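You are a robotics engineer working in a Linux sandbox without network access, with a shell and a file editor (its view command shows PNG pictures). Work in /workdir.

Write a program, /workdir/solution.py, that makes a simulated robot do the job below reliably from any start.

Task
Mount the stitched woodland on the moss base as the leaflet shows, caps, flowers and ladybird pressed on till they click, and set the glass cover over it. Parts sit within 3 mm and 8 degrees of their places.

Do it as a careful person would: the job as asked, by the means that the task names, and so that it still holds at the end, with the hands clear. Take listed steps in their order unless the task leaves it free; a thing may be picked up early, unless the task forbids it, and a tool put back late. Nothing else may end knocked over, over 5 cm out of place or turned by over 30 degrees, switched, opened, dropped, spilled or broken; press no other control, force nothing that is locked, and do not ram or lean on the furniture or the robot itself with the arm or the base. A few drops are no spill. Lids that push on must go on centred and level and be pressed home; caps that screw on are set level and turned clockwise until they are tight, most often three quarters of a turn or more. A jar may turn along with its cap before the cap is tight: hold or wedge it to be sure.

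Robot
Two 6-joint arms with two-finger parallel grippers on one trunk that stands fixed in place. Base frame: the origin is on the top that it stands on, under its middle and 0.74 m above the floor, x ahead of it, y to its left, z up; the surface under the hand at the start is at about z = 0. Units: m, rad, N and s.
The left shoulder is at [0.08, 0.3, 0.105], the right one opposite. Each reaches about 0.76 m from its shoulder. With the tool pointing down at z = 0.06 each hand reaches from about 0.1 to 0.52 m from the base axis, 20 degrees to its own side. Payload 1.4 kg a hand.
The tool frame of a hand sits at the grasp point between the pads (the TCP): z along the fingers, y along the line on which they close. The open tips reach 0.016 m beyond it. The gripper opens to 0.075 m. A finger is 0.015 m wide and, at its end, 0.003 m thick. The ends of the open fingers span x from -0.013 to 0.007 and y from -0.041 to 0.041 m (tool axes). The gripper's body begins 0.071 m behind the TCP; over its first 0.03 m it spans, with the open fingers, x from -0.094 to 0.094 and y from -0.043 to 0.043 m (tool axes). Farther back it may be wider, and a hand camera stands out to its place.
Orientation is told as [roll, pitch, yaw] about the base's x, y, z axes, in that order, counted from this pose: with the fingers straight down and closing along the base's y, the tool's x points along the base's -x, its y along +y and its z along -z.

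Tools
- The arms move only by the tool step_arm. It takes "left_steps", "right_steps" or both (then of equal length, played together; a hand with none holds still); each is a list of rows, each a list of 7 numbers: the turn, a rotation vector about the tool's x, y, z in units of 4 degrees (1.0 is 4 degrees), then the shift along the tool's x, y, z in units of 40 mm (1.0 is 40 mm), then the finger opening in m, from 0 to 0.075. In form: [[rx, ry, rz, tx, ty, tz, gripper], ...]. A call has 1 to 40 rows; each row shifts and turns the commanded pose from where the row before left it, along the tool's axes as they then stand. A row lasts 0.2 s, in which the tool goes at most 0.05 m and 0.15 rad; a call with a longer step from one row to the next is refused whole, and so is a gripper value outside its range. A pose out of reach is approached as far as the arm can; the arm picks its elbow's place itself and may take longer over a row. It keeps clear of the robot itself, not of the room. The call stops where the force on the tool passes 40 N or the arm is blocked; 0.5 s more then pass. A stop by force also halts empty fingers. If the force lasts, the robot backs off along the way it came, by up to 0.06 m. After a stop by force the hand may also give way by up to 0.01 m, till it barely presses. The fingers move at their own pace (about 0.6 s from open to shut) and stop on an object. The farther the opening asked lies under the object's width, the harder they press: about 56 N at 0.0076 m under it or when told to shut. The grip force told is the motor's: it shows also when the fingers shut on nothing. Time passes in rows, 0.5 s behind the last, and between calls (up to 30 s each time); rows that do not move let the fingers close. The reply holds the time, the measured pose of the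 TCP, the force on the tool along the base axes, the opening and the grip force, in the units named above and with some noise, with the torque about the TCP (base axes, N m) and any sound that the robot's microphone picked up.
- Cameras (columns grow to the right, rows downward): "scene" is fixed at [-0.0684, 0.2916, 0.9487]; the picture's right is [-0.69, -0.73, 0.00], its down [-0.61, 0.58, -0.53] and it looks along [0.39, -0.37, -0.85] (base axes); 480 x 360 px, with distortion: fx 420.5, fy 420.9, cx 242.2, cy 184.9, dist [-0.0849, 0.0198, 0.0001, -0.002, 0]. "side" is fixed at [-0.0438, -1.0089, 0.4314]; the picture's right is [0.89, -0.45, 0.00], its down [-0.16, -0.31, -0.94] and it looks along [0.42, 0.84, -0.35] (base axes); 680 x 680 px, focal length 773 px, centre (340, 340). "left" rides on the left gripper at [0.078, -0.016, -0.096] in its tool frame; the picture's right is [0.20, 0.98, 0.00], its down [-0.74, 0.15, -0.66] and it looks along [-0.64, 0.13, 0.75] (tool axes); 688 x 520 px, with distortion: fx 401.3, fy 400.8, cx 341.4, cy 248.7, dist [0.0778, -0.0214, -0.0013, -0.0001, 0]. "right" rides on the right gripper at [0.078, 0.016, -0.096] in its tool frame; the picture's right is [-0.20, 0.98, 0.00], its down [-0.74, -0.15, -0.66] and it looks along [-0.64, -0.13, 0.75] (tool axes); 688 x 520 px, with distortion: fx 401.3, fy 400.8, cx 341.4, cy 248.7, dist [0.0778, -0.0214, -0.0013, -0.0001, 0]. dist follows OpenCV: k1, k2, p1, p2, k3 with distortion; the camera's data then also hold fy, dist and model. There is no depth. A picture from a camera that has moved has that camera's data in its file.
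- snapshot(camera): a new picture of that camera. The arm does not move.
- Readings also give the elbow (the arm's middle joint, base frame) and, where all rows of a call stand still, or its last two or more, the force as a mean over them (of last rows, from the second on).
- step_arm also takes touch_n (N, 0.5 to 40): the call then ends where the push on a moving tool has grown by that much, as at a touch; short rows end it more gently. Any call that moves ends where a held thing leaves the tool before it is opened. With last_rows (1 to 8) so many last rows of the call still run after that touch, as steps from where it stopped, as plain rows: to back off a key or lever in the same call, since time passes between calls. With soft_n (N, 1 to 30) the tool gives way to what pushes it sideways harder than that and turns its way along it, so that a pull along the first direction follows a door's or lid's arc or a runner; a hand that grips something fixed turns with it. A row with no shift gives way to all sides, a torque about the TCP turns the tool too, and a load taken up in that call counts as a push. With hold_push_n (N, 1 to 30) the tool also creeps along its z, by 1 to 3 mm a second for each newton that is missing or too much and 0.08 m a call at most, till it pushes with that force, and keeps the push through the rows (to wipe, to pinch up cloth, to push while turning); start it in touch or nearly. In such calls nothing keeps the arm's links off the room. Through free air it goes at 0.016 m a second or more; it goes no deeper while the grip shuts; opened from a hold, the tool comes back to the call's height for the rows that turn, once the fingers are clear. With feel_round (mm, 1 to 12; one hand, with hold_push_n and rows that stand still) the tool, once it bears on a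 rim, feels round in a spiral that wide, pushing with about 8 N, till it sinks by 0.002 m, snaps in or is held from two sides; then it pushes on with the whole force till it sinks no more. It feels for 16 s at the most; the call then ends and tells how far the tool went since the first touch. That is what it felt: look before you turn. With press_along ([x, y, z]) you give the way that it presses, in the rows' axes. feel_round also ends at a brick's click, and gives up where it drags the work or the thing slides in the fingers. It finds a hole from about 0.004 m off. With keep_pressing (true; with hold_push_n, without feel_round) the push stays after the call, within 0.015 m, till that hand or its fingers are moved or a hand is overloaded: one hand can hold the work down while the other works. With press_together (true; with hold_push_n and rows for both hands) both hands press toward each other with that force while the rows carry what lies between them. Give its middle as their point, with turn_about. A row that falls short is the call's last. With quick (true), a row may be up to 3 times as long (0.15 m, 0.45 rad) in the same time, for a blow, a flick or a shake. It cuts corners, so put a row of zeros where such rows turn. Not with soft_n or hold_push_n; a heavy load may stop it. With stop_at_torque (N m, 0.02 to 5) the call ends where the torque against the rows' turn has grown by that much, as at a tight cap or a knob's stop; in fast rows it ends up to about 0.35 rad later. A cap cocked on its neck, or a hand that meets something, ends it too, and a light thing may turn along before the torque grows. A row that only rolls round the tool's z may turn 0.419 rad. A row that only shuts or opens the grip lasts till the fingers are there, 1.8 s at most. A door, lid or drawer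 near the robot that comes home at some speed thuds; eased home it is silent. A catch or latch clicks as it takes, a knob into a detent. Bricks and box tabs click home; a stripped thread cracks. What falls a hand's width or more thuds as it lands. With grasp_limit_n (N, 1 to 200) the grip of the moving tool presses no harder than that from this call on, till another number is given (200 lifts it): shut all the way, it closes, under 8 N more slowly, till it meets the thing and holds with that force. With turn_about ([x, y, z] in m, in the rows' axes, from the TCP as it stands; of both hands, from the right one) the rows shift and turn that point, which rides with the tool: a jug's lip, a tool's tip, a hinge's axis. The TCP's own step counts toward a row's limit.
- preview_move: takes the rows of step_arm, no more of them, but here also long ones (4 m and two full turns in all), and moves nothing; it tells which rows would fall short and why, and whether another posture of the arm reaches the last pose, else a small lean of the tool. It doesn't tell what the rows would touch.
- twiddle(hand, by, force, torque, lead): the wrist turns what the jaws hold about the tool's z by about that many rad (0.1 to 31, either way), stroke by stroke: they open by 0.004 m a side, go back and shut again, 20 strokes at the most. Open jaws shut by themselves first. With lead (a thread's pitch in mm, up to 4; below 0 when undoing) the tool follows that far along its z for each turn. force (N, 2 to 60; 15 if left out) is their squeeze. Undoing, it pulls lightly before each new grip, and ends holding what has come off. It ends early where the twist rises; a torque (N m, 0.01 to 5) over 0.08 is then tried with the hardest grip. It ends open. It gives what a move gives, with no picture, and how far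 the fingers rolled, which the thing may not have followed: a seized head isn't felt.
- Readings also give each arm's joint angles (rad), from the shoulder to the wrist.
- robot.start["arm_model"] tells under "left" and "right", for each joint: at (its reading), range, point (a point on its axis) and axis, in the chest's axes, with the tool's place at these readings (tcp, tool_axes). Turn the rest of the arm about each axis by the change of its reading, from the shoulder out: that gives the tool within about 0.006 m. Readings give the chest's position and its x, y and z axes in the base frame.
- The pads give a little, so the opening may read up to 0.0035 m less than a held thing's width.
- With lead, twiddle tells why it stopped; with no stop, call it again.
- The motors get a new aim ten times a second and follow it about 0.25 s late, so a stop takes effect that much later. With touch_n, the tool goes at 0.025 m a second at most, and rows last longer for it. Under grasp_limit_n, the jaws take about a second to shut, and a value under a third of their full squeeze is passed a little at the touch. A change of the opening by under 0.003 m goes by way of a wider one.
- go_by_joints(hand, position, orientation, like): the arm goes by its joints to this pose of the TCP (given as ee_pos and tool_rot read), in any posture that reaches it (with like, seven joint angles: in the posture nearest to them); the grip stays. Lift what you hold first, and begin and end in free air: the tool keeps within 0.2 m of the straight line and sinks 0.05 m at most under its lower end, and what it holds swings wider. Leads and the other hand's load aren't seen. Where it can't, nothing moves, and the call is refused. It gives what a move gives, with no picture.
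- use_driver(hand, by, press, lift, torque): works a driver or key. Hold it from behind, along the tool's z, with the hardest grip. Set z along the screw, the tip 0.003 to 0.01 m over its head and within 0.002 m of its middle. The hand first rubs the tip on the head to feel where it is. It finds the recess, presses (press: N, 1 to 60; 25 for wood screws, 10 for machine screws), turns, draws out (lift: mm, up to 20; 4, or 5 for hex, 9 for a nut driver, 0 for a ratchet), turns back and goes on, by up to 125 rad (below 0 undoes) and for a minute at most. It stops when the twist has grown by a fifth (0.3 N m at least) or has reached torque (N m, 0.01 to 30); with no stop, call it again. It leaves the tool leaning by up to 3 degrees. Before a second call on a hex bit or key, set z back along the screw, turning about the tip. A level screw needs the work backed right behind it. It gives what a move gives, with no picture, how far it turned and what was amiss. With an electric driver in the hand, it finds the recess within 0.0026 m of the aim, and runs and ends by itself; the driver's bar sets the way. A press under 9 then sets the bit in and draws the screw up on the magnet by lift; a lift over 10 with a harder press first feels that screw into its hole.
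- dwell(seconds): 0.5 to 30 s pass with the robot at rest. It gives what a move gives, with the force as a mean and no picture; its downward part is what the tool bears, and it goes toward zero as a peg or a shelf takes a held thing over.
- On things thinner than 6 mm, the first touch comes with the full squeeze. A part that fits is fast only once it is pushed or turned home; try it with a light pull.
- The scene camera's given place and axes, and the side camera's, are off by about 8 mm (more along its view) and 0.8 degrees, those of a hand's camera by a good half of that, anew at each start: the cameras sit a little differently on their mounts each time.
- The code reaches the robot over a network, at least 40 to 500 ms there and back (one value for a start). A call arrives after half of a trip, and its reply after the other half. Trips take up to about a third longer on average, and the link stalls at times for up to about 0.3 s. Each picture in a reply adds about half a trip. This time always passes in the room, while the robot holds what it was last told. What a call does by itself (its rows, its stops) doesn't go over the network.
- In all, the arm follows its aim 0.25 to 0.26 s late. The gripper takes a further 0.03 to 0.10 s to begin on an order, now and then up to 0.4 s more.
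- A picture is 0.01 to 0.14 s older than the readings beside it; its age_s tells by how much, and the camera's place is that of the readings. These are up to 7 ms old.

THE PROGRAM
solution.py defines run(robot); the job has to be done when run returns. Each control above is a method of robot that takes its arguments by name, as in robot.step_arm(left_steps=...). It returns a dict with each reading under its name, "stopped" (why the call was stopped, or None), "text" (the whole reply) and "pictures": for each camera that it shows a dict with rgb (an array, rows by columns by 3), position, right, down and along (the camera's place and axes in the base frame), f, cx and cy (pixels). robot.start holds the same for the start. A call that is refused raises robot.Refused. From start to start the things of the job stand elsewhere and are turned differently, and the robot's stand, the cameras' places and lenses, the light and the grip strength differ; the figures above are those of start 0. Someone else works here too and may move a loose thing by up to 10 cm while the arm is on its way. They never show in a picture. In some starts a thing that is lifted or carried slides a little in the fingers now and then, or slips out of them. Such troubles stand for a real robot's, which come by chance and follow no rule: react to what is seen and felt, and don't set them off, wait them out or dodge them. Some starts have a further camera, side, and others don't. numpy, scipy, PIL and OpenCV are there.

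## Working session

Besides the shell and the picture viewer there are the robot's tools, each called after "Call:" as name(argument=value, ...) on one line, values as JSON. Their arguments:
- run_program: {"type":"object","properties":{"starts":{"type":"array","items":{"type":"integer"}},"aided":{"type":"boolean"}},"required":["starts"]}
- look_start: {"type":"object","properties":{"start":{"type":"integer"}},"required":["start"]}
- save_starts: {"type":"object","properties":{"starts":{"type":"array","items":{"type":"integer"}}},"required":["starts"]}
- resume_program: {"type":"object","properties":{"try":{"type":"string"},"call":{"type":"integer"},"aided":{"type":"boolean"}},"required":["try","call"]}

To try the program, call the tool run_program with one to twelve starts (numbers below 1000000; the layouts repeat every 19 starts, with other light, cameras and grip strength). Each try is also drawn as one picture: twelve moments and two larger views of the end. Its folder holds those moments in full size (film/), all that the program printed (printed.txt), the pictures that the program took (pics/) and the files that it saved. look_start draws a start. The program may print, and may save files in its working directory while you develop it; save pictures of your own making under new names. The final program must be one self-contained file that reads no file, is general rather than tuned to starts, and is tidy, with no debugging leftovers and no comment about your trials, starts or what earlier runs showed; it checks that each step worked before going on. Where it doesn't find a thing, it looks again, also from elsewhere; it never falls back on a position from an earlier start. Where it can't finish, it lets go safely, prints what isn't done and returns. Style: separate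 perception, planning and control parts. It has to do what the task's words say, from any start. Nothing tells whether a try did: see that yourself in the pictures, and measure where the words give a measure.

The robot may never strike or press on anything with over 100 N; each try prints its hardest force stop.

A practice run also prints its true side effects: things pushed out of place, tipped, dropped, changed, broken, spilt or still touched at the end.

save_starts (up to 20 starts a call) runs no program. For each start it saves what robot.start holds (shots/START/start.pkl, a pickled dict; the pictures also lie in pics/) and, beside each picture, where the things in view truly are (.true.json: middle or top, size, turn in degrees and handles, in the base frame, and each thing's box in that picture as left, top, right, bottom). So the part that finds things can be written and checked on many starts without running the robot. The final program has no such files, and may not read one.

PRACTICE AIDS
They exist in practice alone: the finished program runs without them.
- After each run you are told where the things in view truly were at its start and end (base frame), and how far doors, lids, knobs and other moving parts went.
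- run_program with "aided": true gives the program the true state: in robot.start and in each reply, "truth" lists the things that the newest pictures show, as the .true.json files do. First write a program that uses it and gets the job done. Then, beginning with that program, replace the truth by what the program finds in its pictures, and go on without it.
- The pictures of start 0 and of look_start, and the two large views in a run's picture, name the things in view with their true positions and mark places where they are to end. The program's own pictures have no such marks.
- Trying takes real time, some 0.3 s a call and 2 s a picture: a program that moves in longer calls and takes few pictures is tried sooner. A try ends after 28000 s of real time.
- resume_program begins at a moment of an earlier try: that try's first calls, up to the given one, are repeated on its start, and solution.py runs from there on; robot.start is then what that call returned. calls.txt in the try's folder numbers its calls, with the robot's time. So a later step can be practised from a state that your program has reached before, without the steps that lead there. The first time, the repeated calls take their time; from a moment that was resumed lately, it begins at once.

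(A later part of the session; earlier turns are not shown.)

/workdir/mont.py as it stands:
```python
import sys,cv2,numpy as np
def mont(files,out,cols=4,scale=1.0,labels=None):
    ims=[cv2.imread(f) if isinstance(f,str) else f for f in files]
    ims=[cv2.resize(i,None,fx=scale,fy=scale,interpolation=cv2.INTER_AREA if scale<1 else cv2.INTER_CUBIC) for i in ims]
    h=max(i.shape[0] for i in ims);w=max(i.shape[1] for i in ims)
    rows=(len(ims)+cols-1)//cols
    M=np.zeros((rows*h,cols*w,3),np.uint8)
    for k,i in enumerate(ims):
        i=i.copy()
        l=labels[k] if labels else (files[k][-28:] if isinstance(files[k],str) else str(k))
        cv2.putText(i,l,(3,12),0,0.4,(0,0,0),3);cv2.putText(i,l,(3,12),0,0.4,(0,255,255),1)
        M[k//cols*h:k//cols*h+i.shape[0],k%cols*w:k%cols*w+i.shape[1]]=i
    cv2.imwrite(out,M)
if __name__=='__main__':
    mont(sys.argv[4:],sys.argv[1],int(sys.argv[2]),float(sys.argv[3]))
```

View /workdir/v/a.png

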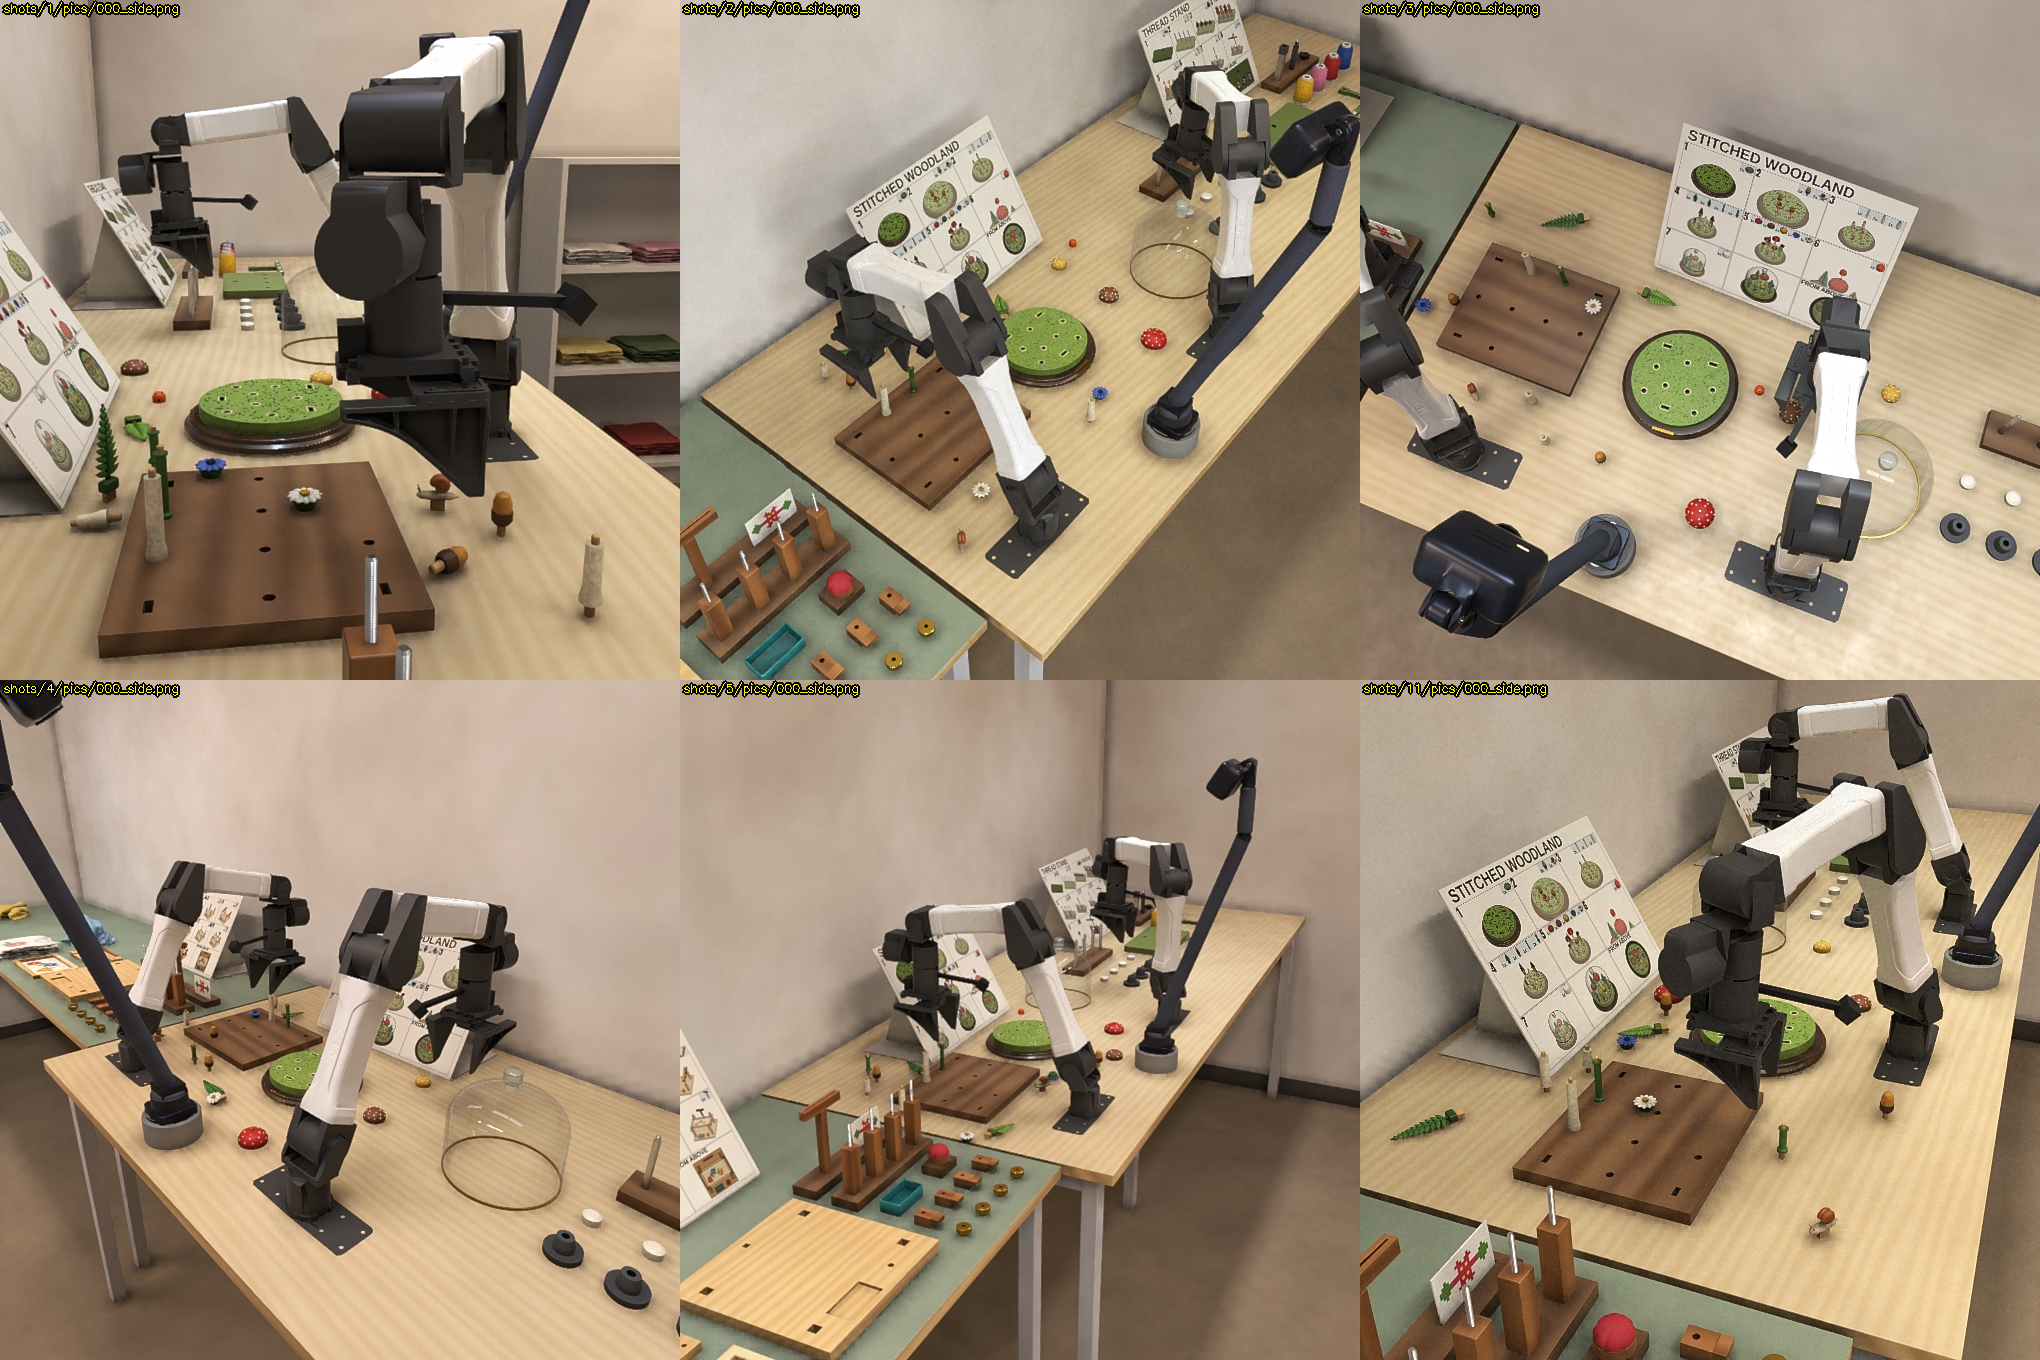

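```bash
cd /workdir; cat > kin.py <<'E'
import numpy as np
from scipy.spatial.transform import Rotation as Rot
R0=np.diag([-1.,1,-1])
def rv(v): return Rot.from_rotvec(v).as_matrix()
def rlog(R): return Rot.from_matrix(R).as_rotvec()
def rpy2R(r): return Rot.from_euler('xyz',r).as_matrix()@R0
def R2rpy(R): return Rot.from_matrix(R@R0).as_euler('xyz')
def fk_model(m,q,chest=(0,0,0.105)):
    R=np.eye(3);t=np.zeros(3);pts=[];axs=[]
    for j in range(7):
        a=np.array(m['axis'][j]);p=np.array(m['point'][j])
        pts.append(R@p+t+chest);axs.append(R@a)
        if not a.any(): continue
        Rj=rv(a/np.linalg.norm(a)*(q[j]-m['at'][j]))
        t=t+R@(p-Rj@p);R=R@Rj
    return R@np.array(m['tcp'])+t+chest,R@np.array(m['tool_axes']).T,np.array(pts),np.array(axs)
if __name__=='__main__':
    import pickle
    np.set_printoptions(precision=4,suppress=True,linewidth=200)
    for i in (0,1,5):
        s=pickle.load(open(f'shots/{i}/start.pkl','rb'))
        for h in ('left','right'):
            m=s['arm_model'][h]
            p,R,_,_=fk_model(m,s[h+'_joint angles'])
            print(p-s[h+'_ee_pos'],R2rpy(R)-s[h+'_tool_rot'])
            p,R,P,A=fk_model(m,[0,0,0,np.pi/2,0,np.pi/2,0])
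            print(h,p,R.ravel());print(np.c_[P,A])
            c=s['pictures'][h];Rt=rpy2R(s[h+'_tool_rot'])
            print(Rt.T@(c['position']-s[h+'_ee_pos']),Rt.T@c['right'],Rt.T@c['down'],Rt.T@c['along'])
E
python3 kin.py | head -44
```

```text
[-0.0002  0.0002 -0.0001] [0.0004 0.0025 0.0011]
left [0.5652 0.3001 0.3851] [ 0.0001 -0.0001  1.      0.      1.      0.0002 -1.     -0.      0.0001]
[[ 0.06    0.3     0.0641  0.      0.     -1.    ]
 [ 0.08    0.3     0.105  -0.0001  1.      0.    ]
 [ 0.08    0.3     0.105   0.      0.      0.    ]
 [ 0.08    0.2999  0.3691 -0.0001  1.     -0.    ]
 [ 0.3249  0.3     0.429  -0.0001  1.      0.    ]
 [ 0.3989  0.3     0.4686 -0.0001 -0.      1.    ]
 [ 0.4342  0.3     0.4291 -1.     -0.0002 -0.0001]]
[ 0.0775 -0.0157 -0.0961] [0.2016 0.9794 0.0002] [-0.7389  0.1523 -0.6564] [-0.6429  0.1323  0.7545]
[-0.0001  0.0002  0.0002] [-0.0003  0.0005 -0.    ]
right [ 0.5653 -0.3     0.3851] [ 0.      0.      1.      0.      1.      0.0001 -1.     -0.     -0.    ]
[[ 0.06   -0.3     0.0641  0.      0.      1.    ]
 [ 0.08   -0.3     0.105   0.      1.      0.    ]
 [ 0.08   -0.3     0.105   0.      0.      0.    ]
 [ 0.08   -0.3     0.369   0.      1.      0.    ]
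 [ 0.3249 -0.3     0.4291  0.      1.      0.    ]
 [ 0.3989 -0.3     0.4686 -0.     -0.     -1.    ]
 [ 0.4342 -0.3     0.4291  1.      0.0001 -0.    ]]
[ 0.0783  0.0169 -0.0964] [-0.2037  0.9791  0.0002] [-0.7383 -0.1534 -0.6568] [-0.6431 -0.134   0.7541]
[-0.0003 -0.0001 -0.0001] [-0.0019  0.001   0.001 ]
left [0.5654 0.3    0.3851] [ 0.0001 -0.0001  1.     -0.      1.      0.0001 -1.      0.0001  0.0001]
[[ 0.06    0.3     0.0641  0.      0.     -1.    ]
 [ 0.08    0.3     0.105  -0.      1.      0.    ]
 [ 0.08    0.3     0.105   0.      0.      0.    ]
 [ 0.08    0.3     0.369  -0.      1.     -0.    ]
 [ 0.325   0.3     0.4291 -0.      1.      0.    ]
 [ 0.3991  0.3     0.4685 -0.0001 -0.      1.    ]
 [ 0.4343  0.3     0.4291 -1.     -0.0001 -0.0001]]
[ 0.0782 -0.0169 -0.0961] [0.204  0.979  0.0015] [-0.7389  0.1548 -0.6557] [-0.6422  0.1326  0.755 ]
[ 0.0001 -0.0001  0.0002] [-0.0003 -0.0003 -0.    ]
right [ 0.5654 -0.3     0.3849] [-0.0001 -0.      1.     -0.      1.     -0.     -1.     -0.     -0.0001]
[[ 0.06   -0.3     0.0641  0.      0.      1.    ]
 [ 0.08   -0.3     0.105   0.      1.      0.    ]
 [ 0.08   -0.3     0.105   0.      0.      0.    ]
 [ 0.08   -0.2999  0.369   0.      1.     -0.    ]
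 [ 0.325  -0.3     0.429   0.      1.      0.    ]
 [ 0.3991 -0.3     0.4685 -0.0002  0.     -1.    ]
 [ 0.4344 -0.3     0.4289  1.     -0.     -0.0001]]
[ 0.0778  0.016  -0.0965] [-0.202   0.9794  0.001 ] [-0.7393 -0.1519 -0.6561] [-0.6424 -0.1332  0.7546]
[-0.0004  0.0003  0.0001] [0.0002 0.0016 0.0001]
left [0.5653 0.3    0.385 ] [ 0.      0.      1.     -0.0001  1.     -0.     -1.     -0.0001  0.    ]
[[ 0.06    0.3     0.0641  0.      0.     -1.    ]
 [ 0.08    0.3     0.105   0.      1.      0.    ]
```

```bash
cd /workdir; cat > lib0.py <<'E'
import numpy as np, pickle
from scipy.spatial.transform import Rotation as Rot
np.set_printoptions(precision=4,suppress=True,linewidth=200)
R0=np.diag([-1.,1,-1])
def rv(v): return Rot.from_rotvec(v).as_matrix()
def rlog(R): return Rot.from_matrix(R).as_rotvec()
def Rx(a): c,s=np.cos(a),np.sin(a);return np.array([[1,0,0],[0,c,-s],[0,s,c]])
def Ry(a): c,s=np.cos(a),np.sin(a);return np.array([[c,0,s],[0,1,0],[-s,0,c]])
def Rz(a): c,s=np.cos(a),np.sin(a);return np.array([[c,-s,0],[s,c,0],[0,0,1]])
def rpy2R(r): return Rot.from_euler('xyz',r).as_matrix()@R0
def R2rpy(R): return Rot.from_matrix(R@R0).as_euler('xyz')
SG={'left':1,'right':-1}
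RT=np.array([[0,0,1.],[0,1,0],[-1,0,0]])
L1=.264;L2=np.hypot(.245,.06);A2=np.arctan2(.06,.245);L3=.074;TO=np.array([.044,0,.1664])
def q_int(h,j): s=SG[h];return np.array([-s*j[0],j[1],j[3],j[4],s*(j[5]-np.pi/2),-s*j[6]])
def q_ext(h,q): s=SG[h];return [float(x) for x in (-s*q[0],q[1],0,q[2],q[3],s*q[4]+np.pi/2,-s*q[5])]
LO=np.array([-2.58,-1.535,.035,-1.535,-1.535,-2.059]);HI=np.array([2.58,2.059,3.054,1.535,1.535,2.059])
def fk(h,q,full=False):
    R=Rz(q[0]);p0=np.array([.06,.3*SG[h],.105]);p1=p0+R@[.02,0,0]
    R=R@Ry(q[1]);p2=p1+R@[0,0,L1]
    R=R@Ry(q[2]-np.pi/2);p3=p2+R@[.245,0,.06]
    R=R@Ry(q[3]);p4=p3+R@[L3,0,0]
    R=R@Rz(q[4])@Rx(q[5])@RT
    p=p4+R@TO
    return (p,R,[p0,p1,p2,p3,p4]) if full else (p,R)
def ik(h,p,R):
    W=p-R@TO-[.06,.3*SG[h],.105]
    a=np.arctan2(W[1],W[0]);M=Rz(-a)@R@RT.T
    z=M[:,0];b=np.arcsin(np.clip(z[1],-1,1));t=np.arctan2(-z[2],z[0])
    N=(Ry(t)@Rz(b)).T@M;r=np.arctan2(N[2,1],N[1,1])
    x=np.hypot(W[0],W[1])-.02-L3*np.cos(t);y=W[2]+L3*np.sin(t)
    d=np.hypot(x,y);c=(d*d-L1*L1-L2*L2)/(2*L1*L2)
    if abs(c)>=1: return None
    g=np.arccos(c);s=np.arctan2(x,y)-np.arctan2(L2*np.sin(g),L1+L2*np.cos(g))
    e=g+A2
    return np.array([a,s,e,t-s-e+np.pi/2,b,r])
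def ok(q,m=0.02): return q is not None and (q>LO+m).all() and (q<HI-m).all()
def camT(h):
    s=SG[h]
    return np.array([.078,-.0163*s,-.0962]),np.array([[.203*s,.9792,0],[-.7388,.153*s,-.6563],[-.6427,.133*s,.7545]]).T
def rows_to(p0,R0_,p1,R1,g,step=.03,turn=.12):
    n=int(max(1,np.ceil(max(np.linalg.norm(p1-p0)/step,np.linalg.norm(rlog(R0_.T@R1))/turn))))
    w=rlog(R0_.T@R1)/n;rows=[];R=R0_
    for i in range(n):
        rows.append([*(w/np.radians(4)),*(R.T@(p1-p0)/n/.04),g]);R=R@rv(w)
    return [[float(x) for x in r] for r in rows]
def pose(r,h): return np.array(r[h+'_ee_pos']),rpy2R(r[h+'_tool_rot'])
E
cat > solution.py <<'E'
import sys,os
sys.path.insert(0,'/workdir')
from lib0 import *
def run(robot):
    print(os.getcwd(),[m for m in dir(robot) if not m.startswith('_')])
    r=robot.start
    print(r.get('truth')[:2])
    def go(h,p,R):
        q=ik(h,np.array(p),R);print('q',q,ok(q))
        r=robot.go_by_joints(hand=h,position=list(map(float,p)),orientation=list(map(float,R2rpy(R))),like=q_ext(h,q))
        print(r['text'].split('\n')[0],r['stopped'],pose(r,h)[0]-p,q_int(h,r[h+'_joint angles'])-q)
        return r
    r=robot.step_arm(left_steps=[[0,0,0,0,0,-1,.075]],right_steps=[[0,0,0,0,0,-1,.075]])
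    print(r['text'],list(r),list(r['pictures']))
    for k in range(3):
        r=robot.step_arm(right_steps=[[0,0,0,0,0,0,.075]]);print(r['clock'],r['right_ee_pos'],r['right_contact_force'])
    for k in range(12):
        r=robot.step_arm(right_steps=[[0,0,0,0,.025,0,.075]]);print(r['clock'],r['right_ee_pos'],r['right_contact_force'],r['right_joint angles'])
    for k in range(16):
        r=robot.step_arm(right_steps=[[0,0,0,0,-.025,0,.075]]);print(r['clock'],r['right_ee_pos'],r['right_contact_force'],r['right_joint angles'])
    for p in ([.50,-.22,.19],[.50,-.10,.19],[.5,0,.19],[.47,0,.12],[.47,-.1,.12],[.47,-.22,.12],[.47,-.22,.07]):
        r=go('right',p,Ry(-.45)@R0)
        r=robot.snapshot(camera='right')
    print(r['text'],list(r))
    r=go('right',[.38,-.13,.12],Ry(.45)@R0)
    r=robot.snapshot(camera='right')
E
```

```text
(no output)
```

Call:
run_program(starts=[0], aided=true)

```text
start 0: the program crashed; ended at 26 s after 34 calls; force stops 0; side effects: none; picture: runs/002_start0/film.png
truly, at the start (base frame, m): moss base middle [0.316, -0.13, 0.017], turned -90.0 degrees; stitched snail middle [0.514, 0.139, 0.018], turned -112.0 degrees; stitched acorn middle [0.113, -0.031, 0.021], turned 73.0 degrees; stitched acorn middle [0.478, -0.073, 0.021], turned 152.0 degrees; tall fern middle [0.578, 0.173, 0.005], turned -175.0 degrees; short fern middle [0.492, 0.222, 0.005], turned 6.0 degrees; short toadstool stalk middle [0.565, 0.217, 0.023], turned 133.0 degrees; medium toadstool stalk middle [0.525, 0.321, 0.033], turned 141.0 degrees; tall toadstool stalk middle [0.421, 0.19, 0.05], turned -90.0 degrees; short flower stem middle [0.088, 0.065, 0.027], turned -18.0 degrees; tall flower stem middle [0.421, 0.12,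 0.046], turned -90.0 degrees; glass cover middle [0.243, -0.502, 0.091], turned 56.0 degrees; toadstool cap middle [0.459, -0.292, 0.009], turned 30.0 degrees; toadstool cap middle [0.321, -0.287, 0.01], turned -137.0 degrees; toadstool cap middle [0.223, -0.298, 0.014], turned -45.0 degrees; flower head middle [0.464, -0.025, 0.009], turned 169.0 degrees
truly, at the end (base frame, m): moss base middle [0.316, -0.13, 0.017], turned -90.0 degrees; stitched snail middle [0.514, 0.139, 0.018], turned -112.0 degrees; stitched acorn middle [0.113, -0.031, 0.021], turned 73.0 degrees; stitched acorn middle [0.478, -0.073, 0.021], turned 152.0 degrees; tall fern middle [0.578, 0.173, 0.005], turned -175.0 degrees; short fern middle [0.492, 0.222, 0.005], turned 6.0 degrees; short toadstool stalk middle [0.565, 0.217, 0.023], turned 133.0 degrees; medium toadstool stalk middle [0.525, 0.321, 0.033], turned 141.0 degrees; tall toadstool stalk middle [0.421, 0.19, 0.05], turned -90.0 degrees; short flower stem middle [0.088, 0.065, 0.027], turned -18.0 degrees; tall flower stem middle [0.421, 0.12, 0.046], turned -90.0 degrees; glass cover middle [0.243, -0.502, 0.091], turned 56.0 degrees; toadstool cap middle [0.459, -0.292, 0.009], turned 30.0 degrees; toadstool cap middle [0.321, -0.287, 0.01], turned -137.0 degrees; toadstool cap middle [0.223, -0.298, 0.014], turned -45.0 degrees; flower head middle [0.464, -0.025, 0.009], turned 169.0 degrees
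.1] [0.031, 0.445, 0.0, 1.173, 1.524, 1.56, 0.033]
13.9 [0.397, -0.286, 0.1516] [-2.0, -1.0, -1.3] [0.031, 0.445, 0.0, 1.173, 1.524, 1.56, 0.033]
14.6 [0.397, -0.2864, 0.1516] [-2.3, -0.2, -1.5] [0.031, 0.445, 0.0, 1.171, 1.524, 1.56, 0.031]
15.4 [0.397, -0.2866, 0.1514] [-1.9, 0.2, -0.3] [0.03, 0.445, 0.0, 1.171, 1.524, 1.56, 0.031]
16.1 [0.397, -0.2871, 0.1514] [-3.4, -0.4, -1.3] [0.028, 0.447, 0.0, 1.171, 1.525, 1.56, 0.031]
16.9 [0.3971, -0.2877, 0.1515] [-1.9, -0.3, -1.0] [0.026, 0.445, 0.0, 1.171, 1.524, 1.56, 0.031]
17.7 [0.3971, -0.2879, 0.1516] [-2.6, 0.0, -0.9] [0.026, 0.447, 0.0, 1.171, 1.525, 1.56, 0.031]
18.4 [0.3971, -0.2881, 0.1516] [-2.7, 0.4, -1.4] [0.026, 0.447, 0.0, 1.171, 1.525, 1.56, 0.03]
19.2 [0.3973, -0.2892, 0.1516] [-2.2, 0.8, -1.9] [0.023, 0.447, 0.0, 1.171, 1.525, 1.56, 0.026]
20.0 [0.3973, -0.2896, 0.1516] [-2.1, 0.7, -2.0] [0.023, 0.447, 0.0, 1.171, 1.525, 1.56, 0.026]
20.7 [0.3974, -0.291, 0.1516] [-2.5, 0.9, -1.4] [0.017, 0.447, 0.0, 1.169, 1.525, 1.56, 0.023]
21.5 [0.3974, -0.2924, 0.1517] [-3.2, 0.4, -1.5] [0.014, 0.447, 0.0, 1.169, 1.525, 1.56, 0.019]
22.3 [0.3975, -0.2928, 0.1517] [-2.0, -0.2, -0.9] [0.014, 0.447, 0.0, 1.169, 1.525, 1.56, 0.017]
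23.0 [0.3975, -0.2939, 0.1516] [-0.4, 0.9, 0.1] [0.01, 0.447, 0.0, 1.169, 1.525, 1.56, 0.016]
23.8 [0.3977, -0.2944, 0.1517] [-1.7, 0.3, -0.9] [0.009, 0.447, 0.0, 1.169, 1.525, 1.56, 0.014]
24.6 [0.3975, -0.2957, 0.1518] [-1.8, -0.1, -1.4] [0.005, 0.447, 0.0, 1.169, 1.525, 1.56, 0.01]
q [ 0.194   0.5044  0.9429  1.2516 -0.0839  0.1751] True
clock: 25.4 None [-0.0145  0.0008  0.002 ] [ 0.001  -0.0214  0.0151  0.0414  0.0277 -0.0321]
q None False
Traceback (most recent call last):
  File "solution.py", line 22, in run
    r=go('right',p,Ry(-.45)@R0)
  File "solution.py", line 10, in go
    r=robot.go_by_joints(hand=h,position=list(map(float,p)),orientation=list(map(float,R2rpy(R))),like=q_ext(h,q))
                                                                                                       ~~~~~^^^^^
  File "/workdir/lib0.py", line 16, in q_ext
    def q_ext(h,q): s=SG[h];return [float(x) for x in (-s*q[0],q[1],0,q[2],q[3],s*q[4]+np.pi/2,-s*q[5])]
                                                          ~^^^
TypeError: 'NoneType' object is not subscriptable
```

```bash
cd /workdir; ls -R runs/002_start0 | head -40; head -38 runs/002_start0/printed.txt | cut -c1-700; head -5 runs/002_start0/calls.txt
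```

```text
runs/002_start0:
calls.txt
film
film.png
pics
printed.txt
solution.py

runs/002_start0/film:
00_0s.png
01_0s.png
02_6s.png
03_6s.png
04_11s.png
05_11s.png
06_16s.png
07_16s.png
08_22s.png
09_22s.png
10_26s.png
11_26s.png

runs/002_start0/pics:
000_left.json
000_left.png
000_right.json
000_right.png
000_scene.json
000_scene.png
000_side.json
000_side.png
038_right.json
038_right.png
/workdir/runs/002_start0 ['Refused', 'start']
[{'name': 'moss base', 'centre': [0.316, -0.13, 0.017], 'size': [0.212, 0.212, 0.034], 'yaw': -90.0, 'tilt': 0, 'foot_top_z': [0.0, 0.034]}, {'name': 'stitched snail', 'centre': [0.514, 0.139, 0.018], 'size': [0.04, 0.014, 0.036], 'yaw': -112.0, 'tilt': 0, 'foot_top_z': [0.0, 0.037]}]
clock: 0.9
left_ee_pos: [0.3996, 0.2936, 0.1533]
left_tool_rot: [-0.014, -0.021, 0.005]
left_contact_force: [-4.4, 0.6, -1.9]
left_moment: [0.01, -0.06, -0.03]
left_width: 0.0751
left_grasp_force: 0.0
left_joint angles: [0.01, 0.435, 0.0, 1.178, 1.508, 1.559, 0.016]
left_elbow: [0.1909, 0.2989, 0.345]
left hand out of reach, approached as far as the arm can: row 1 (row 1: joint 4 at its end (1 is at the shoulder); short by 0.005 m and 0.0 rad)
right_ee_pos: [0.3987, -0.2944, 0.1511]
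right_tool_rot: [0.01, -0.005, -0.004]
right_contact_force: [-4.7, 0.4, -2.0]
right_moment: [-0.01, -0.03, -0.02]
right_width: 0.0751
right_grasp_force: 0.0
right_joint angles: [0.01, 0.445, 0.0, 1.173, 1.517, 1.56, 0.012]
right_elbow: [0.1942, -0.299, 0.3432]
right hand out of reach, approached as far as the arm can: row 1 (row 1: joint 4 at its end (1 is at the shoulder); short by 0.014 m and 0.0 rad)
left joints allow a turn about the tool's z of: [2.094, -2.094]
right joints allow a turn about the tool's z of: [2.094, -2.094]
chest position: [-0.0, -0.0, 0.1052]
chest axes: [[1.0, 0.0, 0.0], [0.0, 1.0, 0.0], [0.0, 0.0, 1.0]] ['stopped', 'text', 'clock', 'left_ee_pos', 'left_tool_rot', 'left_contact_force', 'left_moment', 'left_width', 'left_grasp_force', 'left_joint angles', 'left_elbow', 'left hand out of reach, approached as far as the arm can', 'right_ee_pos', 'right_tool_rot', 'right_contact_force', 'right_moment', 'right_width', 'right_grasp_force', 'right_joint angles', 'right_elbow', 'right hand out of reach, approached as far as the arm can', "left joints allow a turn about the tool's z of", "right joints allow a turn about the tool's z of", 'chest position', 'chest axes', 'truth', 'pictures'] []
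1.7 [0.3975, -0.2943, 0.1511] [-2.2, -0.5, -1.8]
2.4 [0.3975, -0.2943, 0.1512] [-1.9, -0.6, -0.9]
3.2 [0.3975, -0.2943, 0.1512] [-3.0, -0.6, -1.0]
4.0 [0.3975, -0.2941, 0.1512] [-3.5, 0.5, -1.5] [0.01, 0.445, 0.0, 1.173, 1.522, 1.56, 0.012]
4.7 [0.3975, -0.2935, 0.1514] [-3.8, -0.8, -2.1] [0.012, 0.445, 0.0, 1.173, 1.522, 1.56, 0.012]
5.5 [0.3975, -0.2932, 0.1514] [-3.4, 0.4, -2.2] [0.014, 0.445, 0.0, 1.173, 1.522, 1.56, 0.014]
6.3 [0.3976, -0.2931, 0.1514] [-2.2, -0.2, -1.2] [0.014, 0.445, 0.0, 1.173, 1.522, 1.56, 0.014]
7.0 [0.3973, -0.2927, 0.1513] [-2.2, -1.6, -1.2] [0.014, 0.445, 0.0, 1.173, 1.522, 1.56, 0.016]
7.8 [0.3977, -0.2918, 0.1513] [-2.2, -0.9, -1.3] [0.016, 0.445, 0.0, 1.173, 1.522, 1.56, 0.017]
8.5 [0.3974, -0.2906, 0.1513] [-2.1, -0.6, 0.1] [0.019, 0.445, 0.0, 1.173, 1.522, 1.56, 0.021]
9.3 [0.3975, -0.29, 0.1513] [-2.5, -1.3, -0.8] [0.021, 0.445, 0.0, 1.173, 1.522, 1.56, 0.023]
10.1 [0.3976, -0.2889, 0.1513] [-2.5, -1.2, -1.2] [0.024, 0.445, 0.0, 1.173, 1.522, 1.56, 0.024]
10.8 [0.3976, -0.2878, 0.1513] [-2.2, 0.1, -0.4] [0.028, 0.445, 0.0, 1.173, 1.522, 1.56, 0.028]
1 0.9 s step_arm
2 1.7 s step_arm
3 2.4 s step_arm
4 3.2 s step_arm
5 4.0 s step_arm
```

```bash
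cd /workdir; cat >> lib0.py <<'E'
def look_pose(h,cam,target,prefer=None):
    """tool pose placing the hand camera at cam, looking at target; best roll"""
    c,Rc=camT(h);cam=np.array(cam,float);d=np.array(target)-cam;d/=np.linalg.norm(d)
    u=np.cross(d,[0.3,0.2,1.]);u/=np.linalg.norm(u);v=np.cross(d,u);best=None
    for a in np.radians(np.arange(0,360,5)):
        x=np.cos(a)*u+np.sin(a)*v
        R=np.c_[x,np.cross(d,x),d]@Rc.T;p=cam-R@c;q=ik(h,p,R)
        if not ok(q,.06): continue
        s=abs(q[5])+abs(q[4])
        if best is None or s<best[0]: best=(s,p,R,q)
    return best and best[1:]
E
cat > solution.py <<'E'
import sys,os,time
sys.path.insert(0,'/workdir')
from lib0 import *
def run(robot):
    log=[]
    def go(h,p,R):
        q=ik(h,np.array(p),R)
        if not ok(q): print('no',p,q);return
        t=time.time()
        try: r=robot.go_by_joints(hand=h,position=list(map(float,p)),orientation=list(map(float,R2rpy(R))),like=q_ext(h,q))
        except robot.Refused as e: print('ref',e);return
        print(r['clock'],r['stopped'],p,pose(r,h)[0]-p,q_int(h,r[h+'_joint angles'])-q,time.time()-t)
        r=robot.dwell(seconds=1)
        print('   ',pose(r,h)[0]-p,q_int(h,r[h+'_joint angles'])-q,time.time()-t)
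        r=robot.step_arm(**{h+'_steps':[[0,0,0,0,0,0,.075]]})
        print('   ',pose(r,h)[0]-p,q_int(h,r[h+'_joint angles'])-q,time.time()-t)
        r=robot.snapshot(camera=h);print(time.time()-t);log.append(r)
        return r
    for p in ([.47,-.22,.2],[.47,-.12,.2],[.45,-.04,.2],[.48,-.04,.12],[.5,-.12,.12],[.5,-.2,.12],[.49,-.26,.07]):
        r=go('right',np.array(p),Ry(-.45)@R0)
    r=go('right',np.array([.38,-.13,.075]),Ry(.2)@R0)
    r=go('right',np.array([.34,-.13,.13]),R0)
    print(r['text'],list(r))
    pickle.dump(log,open('log.pkl','wb'))
E
```

```text
(no output)
```

Call:
run_program(starts=[0], aided=true)

```text
start 0: the program ran to its end; ended at 27 s after 32 calls; force stops 0; side effects: none; picture: runs/003_start0/film.png
truly, at the start (base frame, m): moss base middle [0.316, -0.13, 0.017], turned -90.0 degrees; stitched snail middle [0.514, 0.139, 0.018], turned -112.0 degrees; stitched acorn middle [0.113, -0.031, 0.021], turned 73.0 degrees; stitched acorn middle [0.478, -0.073, 0.021], turned 152.0 degrees; tall fern middle [0.578, 0.173, 0.005], turned -175.0 degrees; short fern middle [0.492, 0.222, 0.005], turned 6.0 degrees; short toadstool stalk middle [0.565, 0.217, 0.023], turned 133.0 degrees; medium toadstool stalk middle [0.525, 0.321, 0.033], turned 141.0 degrees; tall toadstool stalk middle [0.421, 0.19, 0.05], turned -90.0 degrees; short flower stem middle [0.088, 0.065, 0.027], turned -18.0 degrees; tall flower stem middle [0.421, 0.12, 0.046], turned -90.0 degrees; glass cover middle [0.243, -0.502, 0.091], turned 56.0 degrees; toadstool cap middle [0.459, -0.292, 0.009], turned 30.0 degrees; toadstool cap middle [0.321, -0.287, 0.01], turned -137.0 degrees; toadstool cap middle [0.223, -0.298, 0.014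], turned -45.0 degrees; flower head middle [0.464, -0.025, 0.009], turned 169.0 degrees
truly, at the end (base frame, m): moss base middle [0.316, -0.13, 0.017], turned -90.0 degrees; stitched snail middle [0.514, 0.139, 0.018], turned -112.0 degrees; stitched acorn middle [0.113, -0.031, 0.021], turned 73.0 degrees; stitched acorn middle [0.478, -0.073, 0.021], turned 152.0 degrees; tall fern middle [0.578, 0.173, 0.005], turned -175.0 degrees; short fern middle [0.492, 0.222, 0.005], turned 6.0 degrees; short toadstool stalk middle [0.565, 0.217, 0.023], turned 133.0 degrees; medium toadstool stalk middle [0.525, 0.321, 0.033], turned 141.0 degrees; tall toadstool stalk middle [0.421, 0.19, 0.05], turned -90.0 degrees; short flower stem middle [0.088, 0.065, 0.027], turned -18.0 degrees; tall flower stem middle [0.421, 0.12, 0.046], turned -90.0 degrees; glass cover middle [0.243, -0.502, 0.091], turned 56.0 degrees; toadstool cap middle [0.469, -0.238, 0.009], turned 37.0 degrees; toadstool cap middle [0.321, -0.287, 0.01], turned -137.0 degrees; toadstool cap middle [0.223, -0.298, 0.014], turned -45.0 degrees; flower head middle [0.464, -0.025, 0.009], turned 169.0 degrees
] 1.9839634895324707
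3.270399332046509
4.3 None [ 0.47 -0.12  0.2 ] [0.0008 0.0064 0.0017] [ 0.0038 -0.0159  0.0241 -0.0357  0.0312 -0.0358] 0.6070308685302734
    [-0.0025  0.003   0.0014] [ 0.0048 -0.0139  0.0171 -0.0107  0.0102 -0.0058] 1.3864078521728516
    [-0.0025  0.003   0.0014] [ 0.0048 -0.0139  0.0171 -0.0107  0.0102 -0.0058] 2.406728506088257
3.237828254699707
no [ 0.45 -0.04  0.2 ] None
7.6 None [ 0.48 -0.04  0.12] [-0.0089 -0.003   0.0027] [-0.0013 -0.0014 -0.0148  0.047   0.0247 -0.0288] 0.619539737701416
    [-0.0042  0.0015  0.0018] [ 0.0037 -0.0004 -0.0108  0.019   0.0107 -0.0058] 1.3961617946624756
    [-0.0041  0.0014  0.0017] [ 0.0037 -0.0004 -0.0108  0.019   0.0107 -0.0058] 1.842740774154663
2.9371538162231445
10.9 None [ 0.5  -0.12  0.12] [-0.0011 -0.0064 -0.0092] [-0.0062  0.0324 -0.022   0.037  -0.0254  0.0332] 0.5696587562561035
    [ 0.0017 -0.0043 -0.0062] [-0.0082  0.0224 -0.017   0.016  -0.0104  0.0102] 1.6436283588409424
    [ 0.0016 -0.0042 -0.0062] [-0.0082  0.0224 -0.017   0.016  -0.0104  0.0102] 2.133455753326416
3.139758348464966
14.2 None [ 0.5  -0.2   0.12] [-0.0009 -0.0047 -0.0054] [-0.0038  0.0269 -0.0249  0.0341 -0.0273  0.0334] 0.7017371654510498
    [ 0.001  -0.0032 -0.0053] [-0.0048  0.0229 -0.0179  0.0161 -0.0093  0.0094] 1.4949140548706055
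    [ 0.0009 -0.0032 -0.0053] [-0.0048  0.0229 -0.0179  0.0161 -0.0093  0.0094] 1.9764244556427002
3.309500217437744
17.6 None [ 0.49 -0.26  0.07] [-0.009  -0.0028 -0.0121] [ 0.0006  0.0372 -0.0181  0.0563 -0.0226  0.0266] 0.6848700046539307
    [ 0.     -0.0016 -0.0062] [-0.0014  0.0242 -0.0161  0.0163 -0.0106  0.0086] 1.619035243988037
    [ 0.     -0.0016 -0.0062] [-0.0014  0.0242 -0.0161  0.0163 -0.0106  0.0086] 2.0693039894104004
3.1962482929229736
21.1 None [ 0.38  -0.13   0.075] [ 0.0115  0.0038 -0.0062] [ 0.0087 -0.0188  0.0327 -0.0887 -0.0136 -0.0371] 0.7228488922119141
    [-0.0011 -0.0004  0.0026] [ 0.0067 -0.0168  0.0137 -0.0077 -0.0106 -0.0091] 1.5052661895751953
    [-0.001  -0.0004  0.0026] [ 0.0067 -0.0168  0.0137 -0.0077 -0.0106 -0.0091] 2.5104594230651855
3.4526569843292236
24.5 None [ 0.34 -0.13  0.13] [-0.0011  0.0011  0.0073] [-0.0052 -0.0005 -0.0267  0.0256  0.0228 -0.0172] 0.6256871223449707
    [0.     0.0004 0.0035] [-0.0032 -0.0005 -0.0127  0.0086  0.0108 -0.0072] 1.406907558441162
    [0.     0.0004 0.0035] [-0.0032 -0.0005 -0.0107  0.0086  0.0108 -0.0072] 1.8666160106658936
3.0624802112579346
taken ['stopped', 'text', 'taken', 'truth', 'pictures']
```

```bash
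cd /workdir; ls runs/003_start0/pics; python3 - <<'E'
import pickle,cv2
from mont import mont
L=pickle.load(open('runs/003_start0/log.pkl','rb'))
ims=[l['pictures']['right']['rgb'][::-1,::-1,::-1].copy() for l in L]
mont(ims[:6],'v/a.png',3)
mont(ims[6:],'v/b.png',2,1.4)
print(L[-1]['truth'], L[-1]['taken'])
E
```

```text
000_left.json
000_left.png
000_right.json
000_right.png
000_scene.json
000_scene.png
000_side.json
000_side.png
004_right.json
004_right.png
009_right.json
009_right.png
013_right.json
013_right.png
018_right.json
018_right.png
023_right.json
023_right.png
027_right.json
027_right.png
032_right.json
032_right.png
036_right.json
036_right.png
[{'name': 'moss base', 'centre': [0.316, -0.13, 0.017], 'size': [0.212, 0.212, 0.034], 'yaw': -90.0, 'tilt': 0, 'foot_top_z': [0.0, 0.034]}, {'name': 'stitched snail', 'centre': [0.514, 0.139, 0.018], 'size': [0.04, 0.014, 0.036], 'yaw': -112.0, 'tilt': 0, 'foot_top_z': [0.0, 0.037]}, {'name': 'stitched acorn', 'centre': [0.113, -0.031, 0.021], 'size': [0.02, 0.02, 0.042], 'yaw': 73.0, 'tilt': 0, 'foot_top_z': [0.0, 0.042]}, {'name': 'stitched acorn', 'centre': [0.478, -0.073, 0.021], 'size': [0.02, 0.02, 0.042], 'yaw': 152.0, 'tilt': 0, 'foot_top_z': [0.0, 0.042]}, {'name': 'tall fern', 'centre': [0.578, 0.173, 0.005], 'size': [0.033, 0.012, 0.099], 'yaw': -175.0, 'tilt': 93, 'foot_top_z': [-0.003, 0.013]}, {'name': 'short fern', 'centre': [0.492, 0.222, 0.005], 'size': [0.033, 0.012, 0.081], 'yaw': 6.0, 'tilt': 93, 'foot_top_z': [-0.003, 0.013]}, {'name': 'short toadstool stalk', 'centre': [0.565, 0.217, 0.023], 'size': [0.017, 0.017, 0.045], 'yaw': 133.0, 'tilt': 0, 'foot_top_z': [0.0, 0.045]}, {'name': 'medium toadstool stalk', 'centre': [0.525, 0.321, 0.033], 'size': [0.017, 0.017, 0.065], 'yaw': 141.0, 'tilt':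 0, 'foot_top_z': [0.0, 0.065]}, {'name': 'tall toadstool stalk', 'centre': [0.421, 0.19, 0.05], 'size': [0.017, 0.017, 0.087], 'yaw': -90.0, 'tilt': 0, 'foot_top_z': [0.006, 0.093]}, {'name': 'short flower stem', 'centre': [0.088, 0.065, 0.027], 'size': [0.014, 0.014, 0.053], 'yaw': -18.0, 'tilt': 0, 'foot_top_z': [0.0, 0.053]}, {'name': 'tall flower stem', 'centre': [0.421, 0.12, 0.046], 'size': [0.014, 0.014, 0.079], 'yaw': -90.0, 'tilt': 0, 'foot_top_z': [0.006, 0.085]}, {'name': 'glass cover', 'centre': [0.243, -0.502, 0.091], 'size': [0.19, 0.19, 0.181], 'yaw': 56.0, 'tilt': 0, 'foot_top_z': [0.0, 0.181]}, {'name': 'toadstool cap', 'centre': [0.469, -0.238, 0.009], 'size': [0.034, 0.034, 0.018], 'yaw': 37.0, 'tilt': 0, 'foot_top_z': [0.0, 0.018]}, {'name': 'toadstool cap', 'centre': [0.321, -0.287, 0.01], 'size': [0.042, 0.042, 0.02], 'yaw': -137.0, 'tilt': 0, 'foot_top_z': [0.0, 0.02]}, {'name': 'toadstool cap', 'centre': [0.223, -0.298, 0.014], 'size': [0.052, 0.052, 0.027], 'yaw': -45.0, 'tilt': 0, 'foot_top_z': [0.0, 0.027]}, {'name': 'flower head', 'centre': [0.464, -0.025, 0.009], 'size': [0.03, 0.03, 0.017], 'yaw': 169.0, 'tilt': 0, 'foot_top_z': [0.0, 0.017]}] 
```

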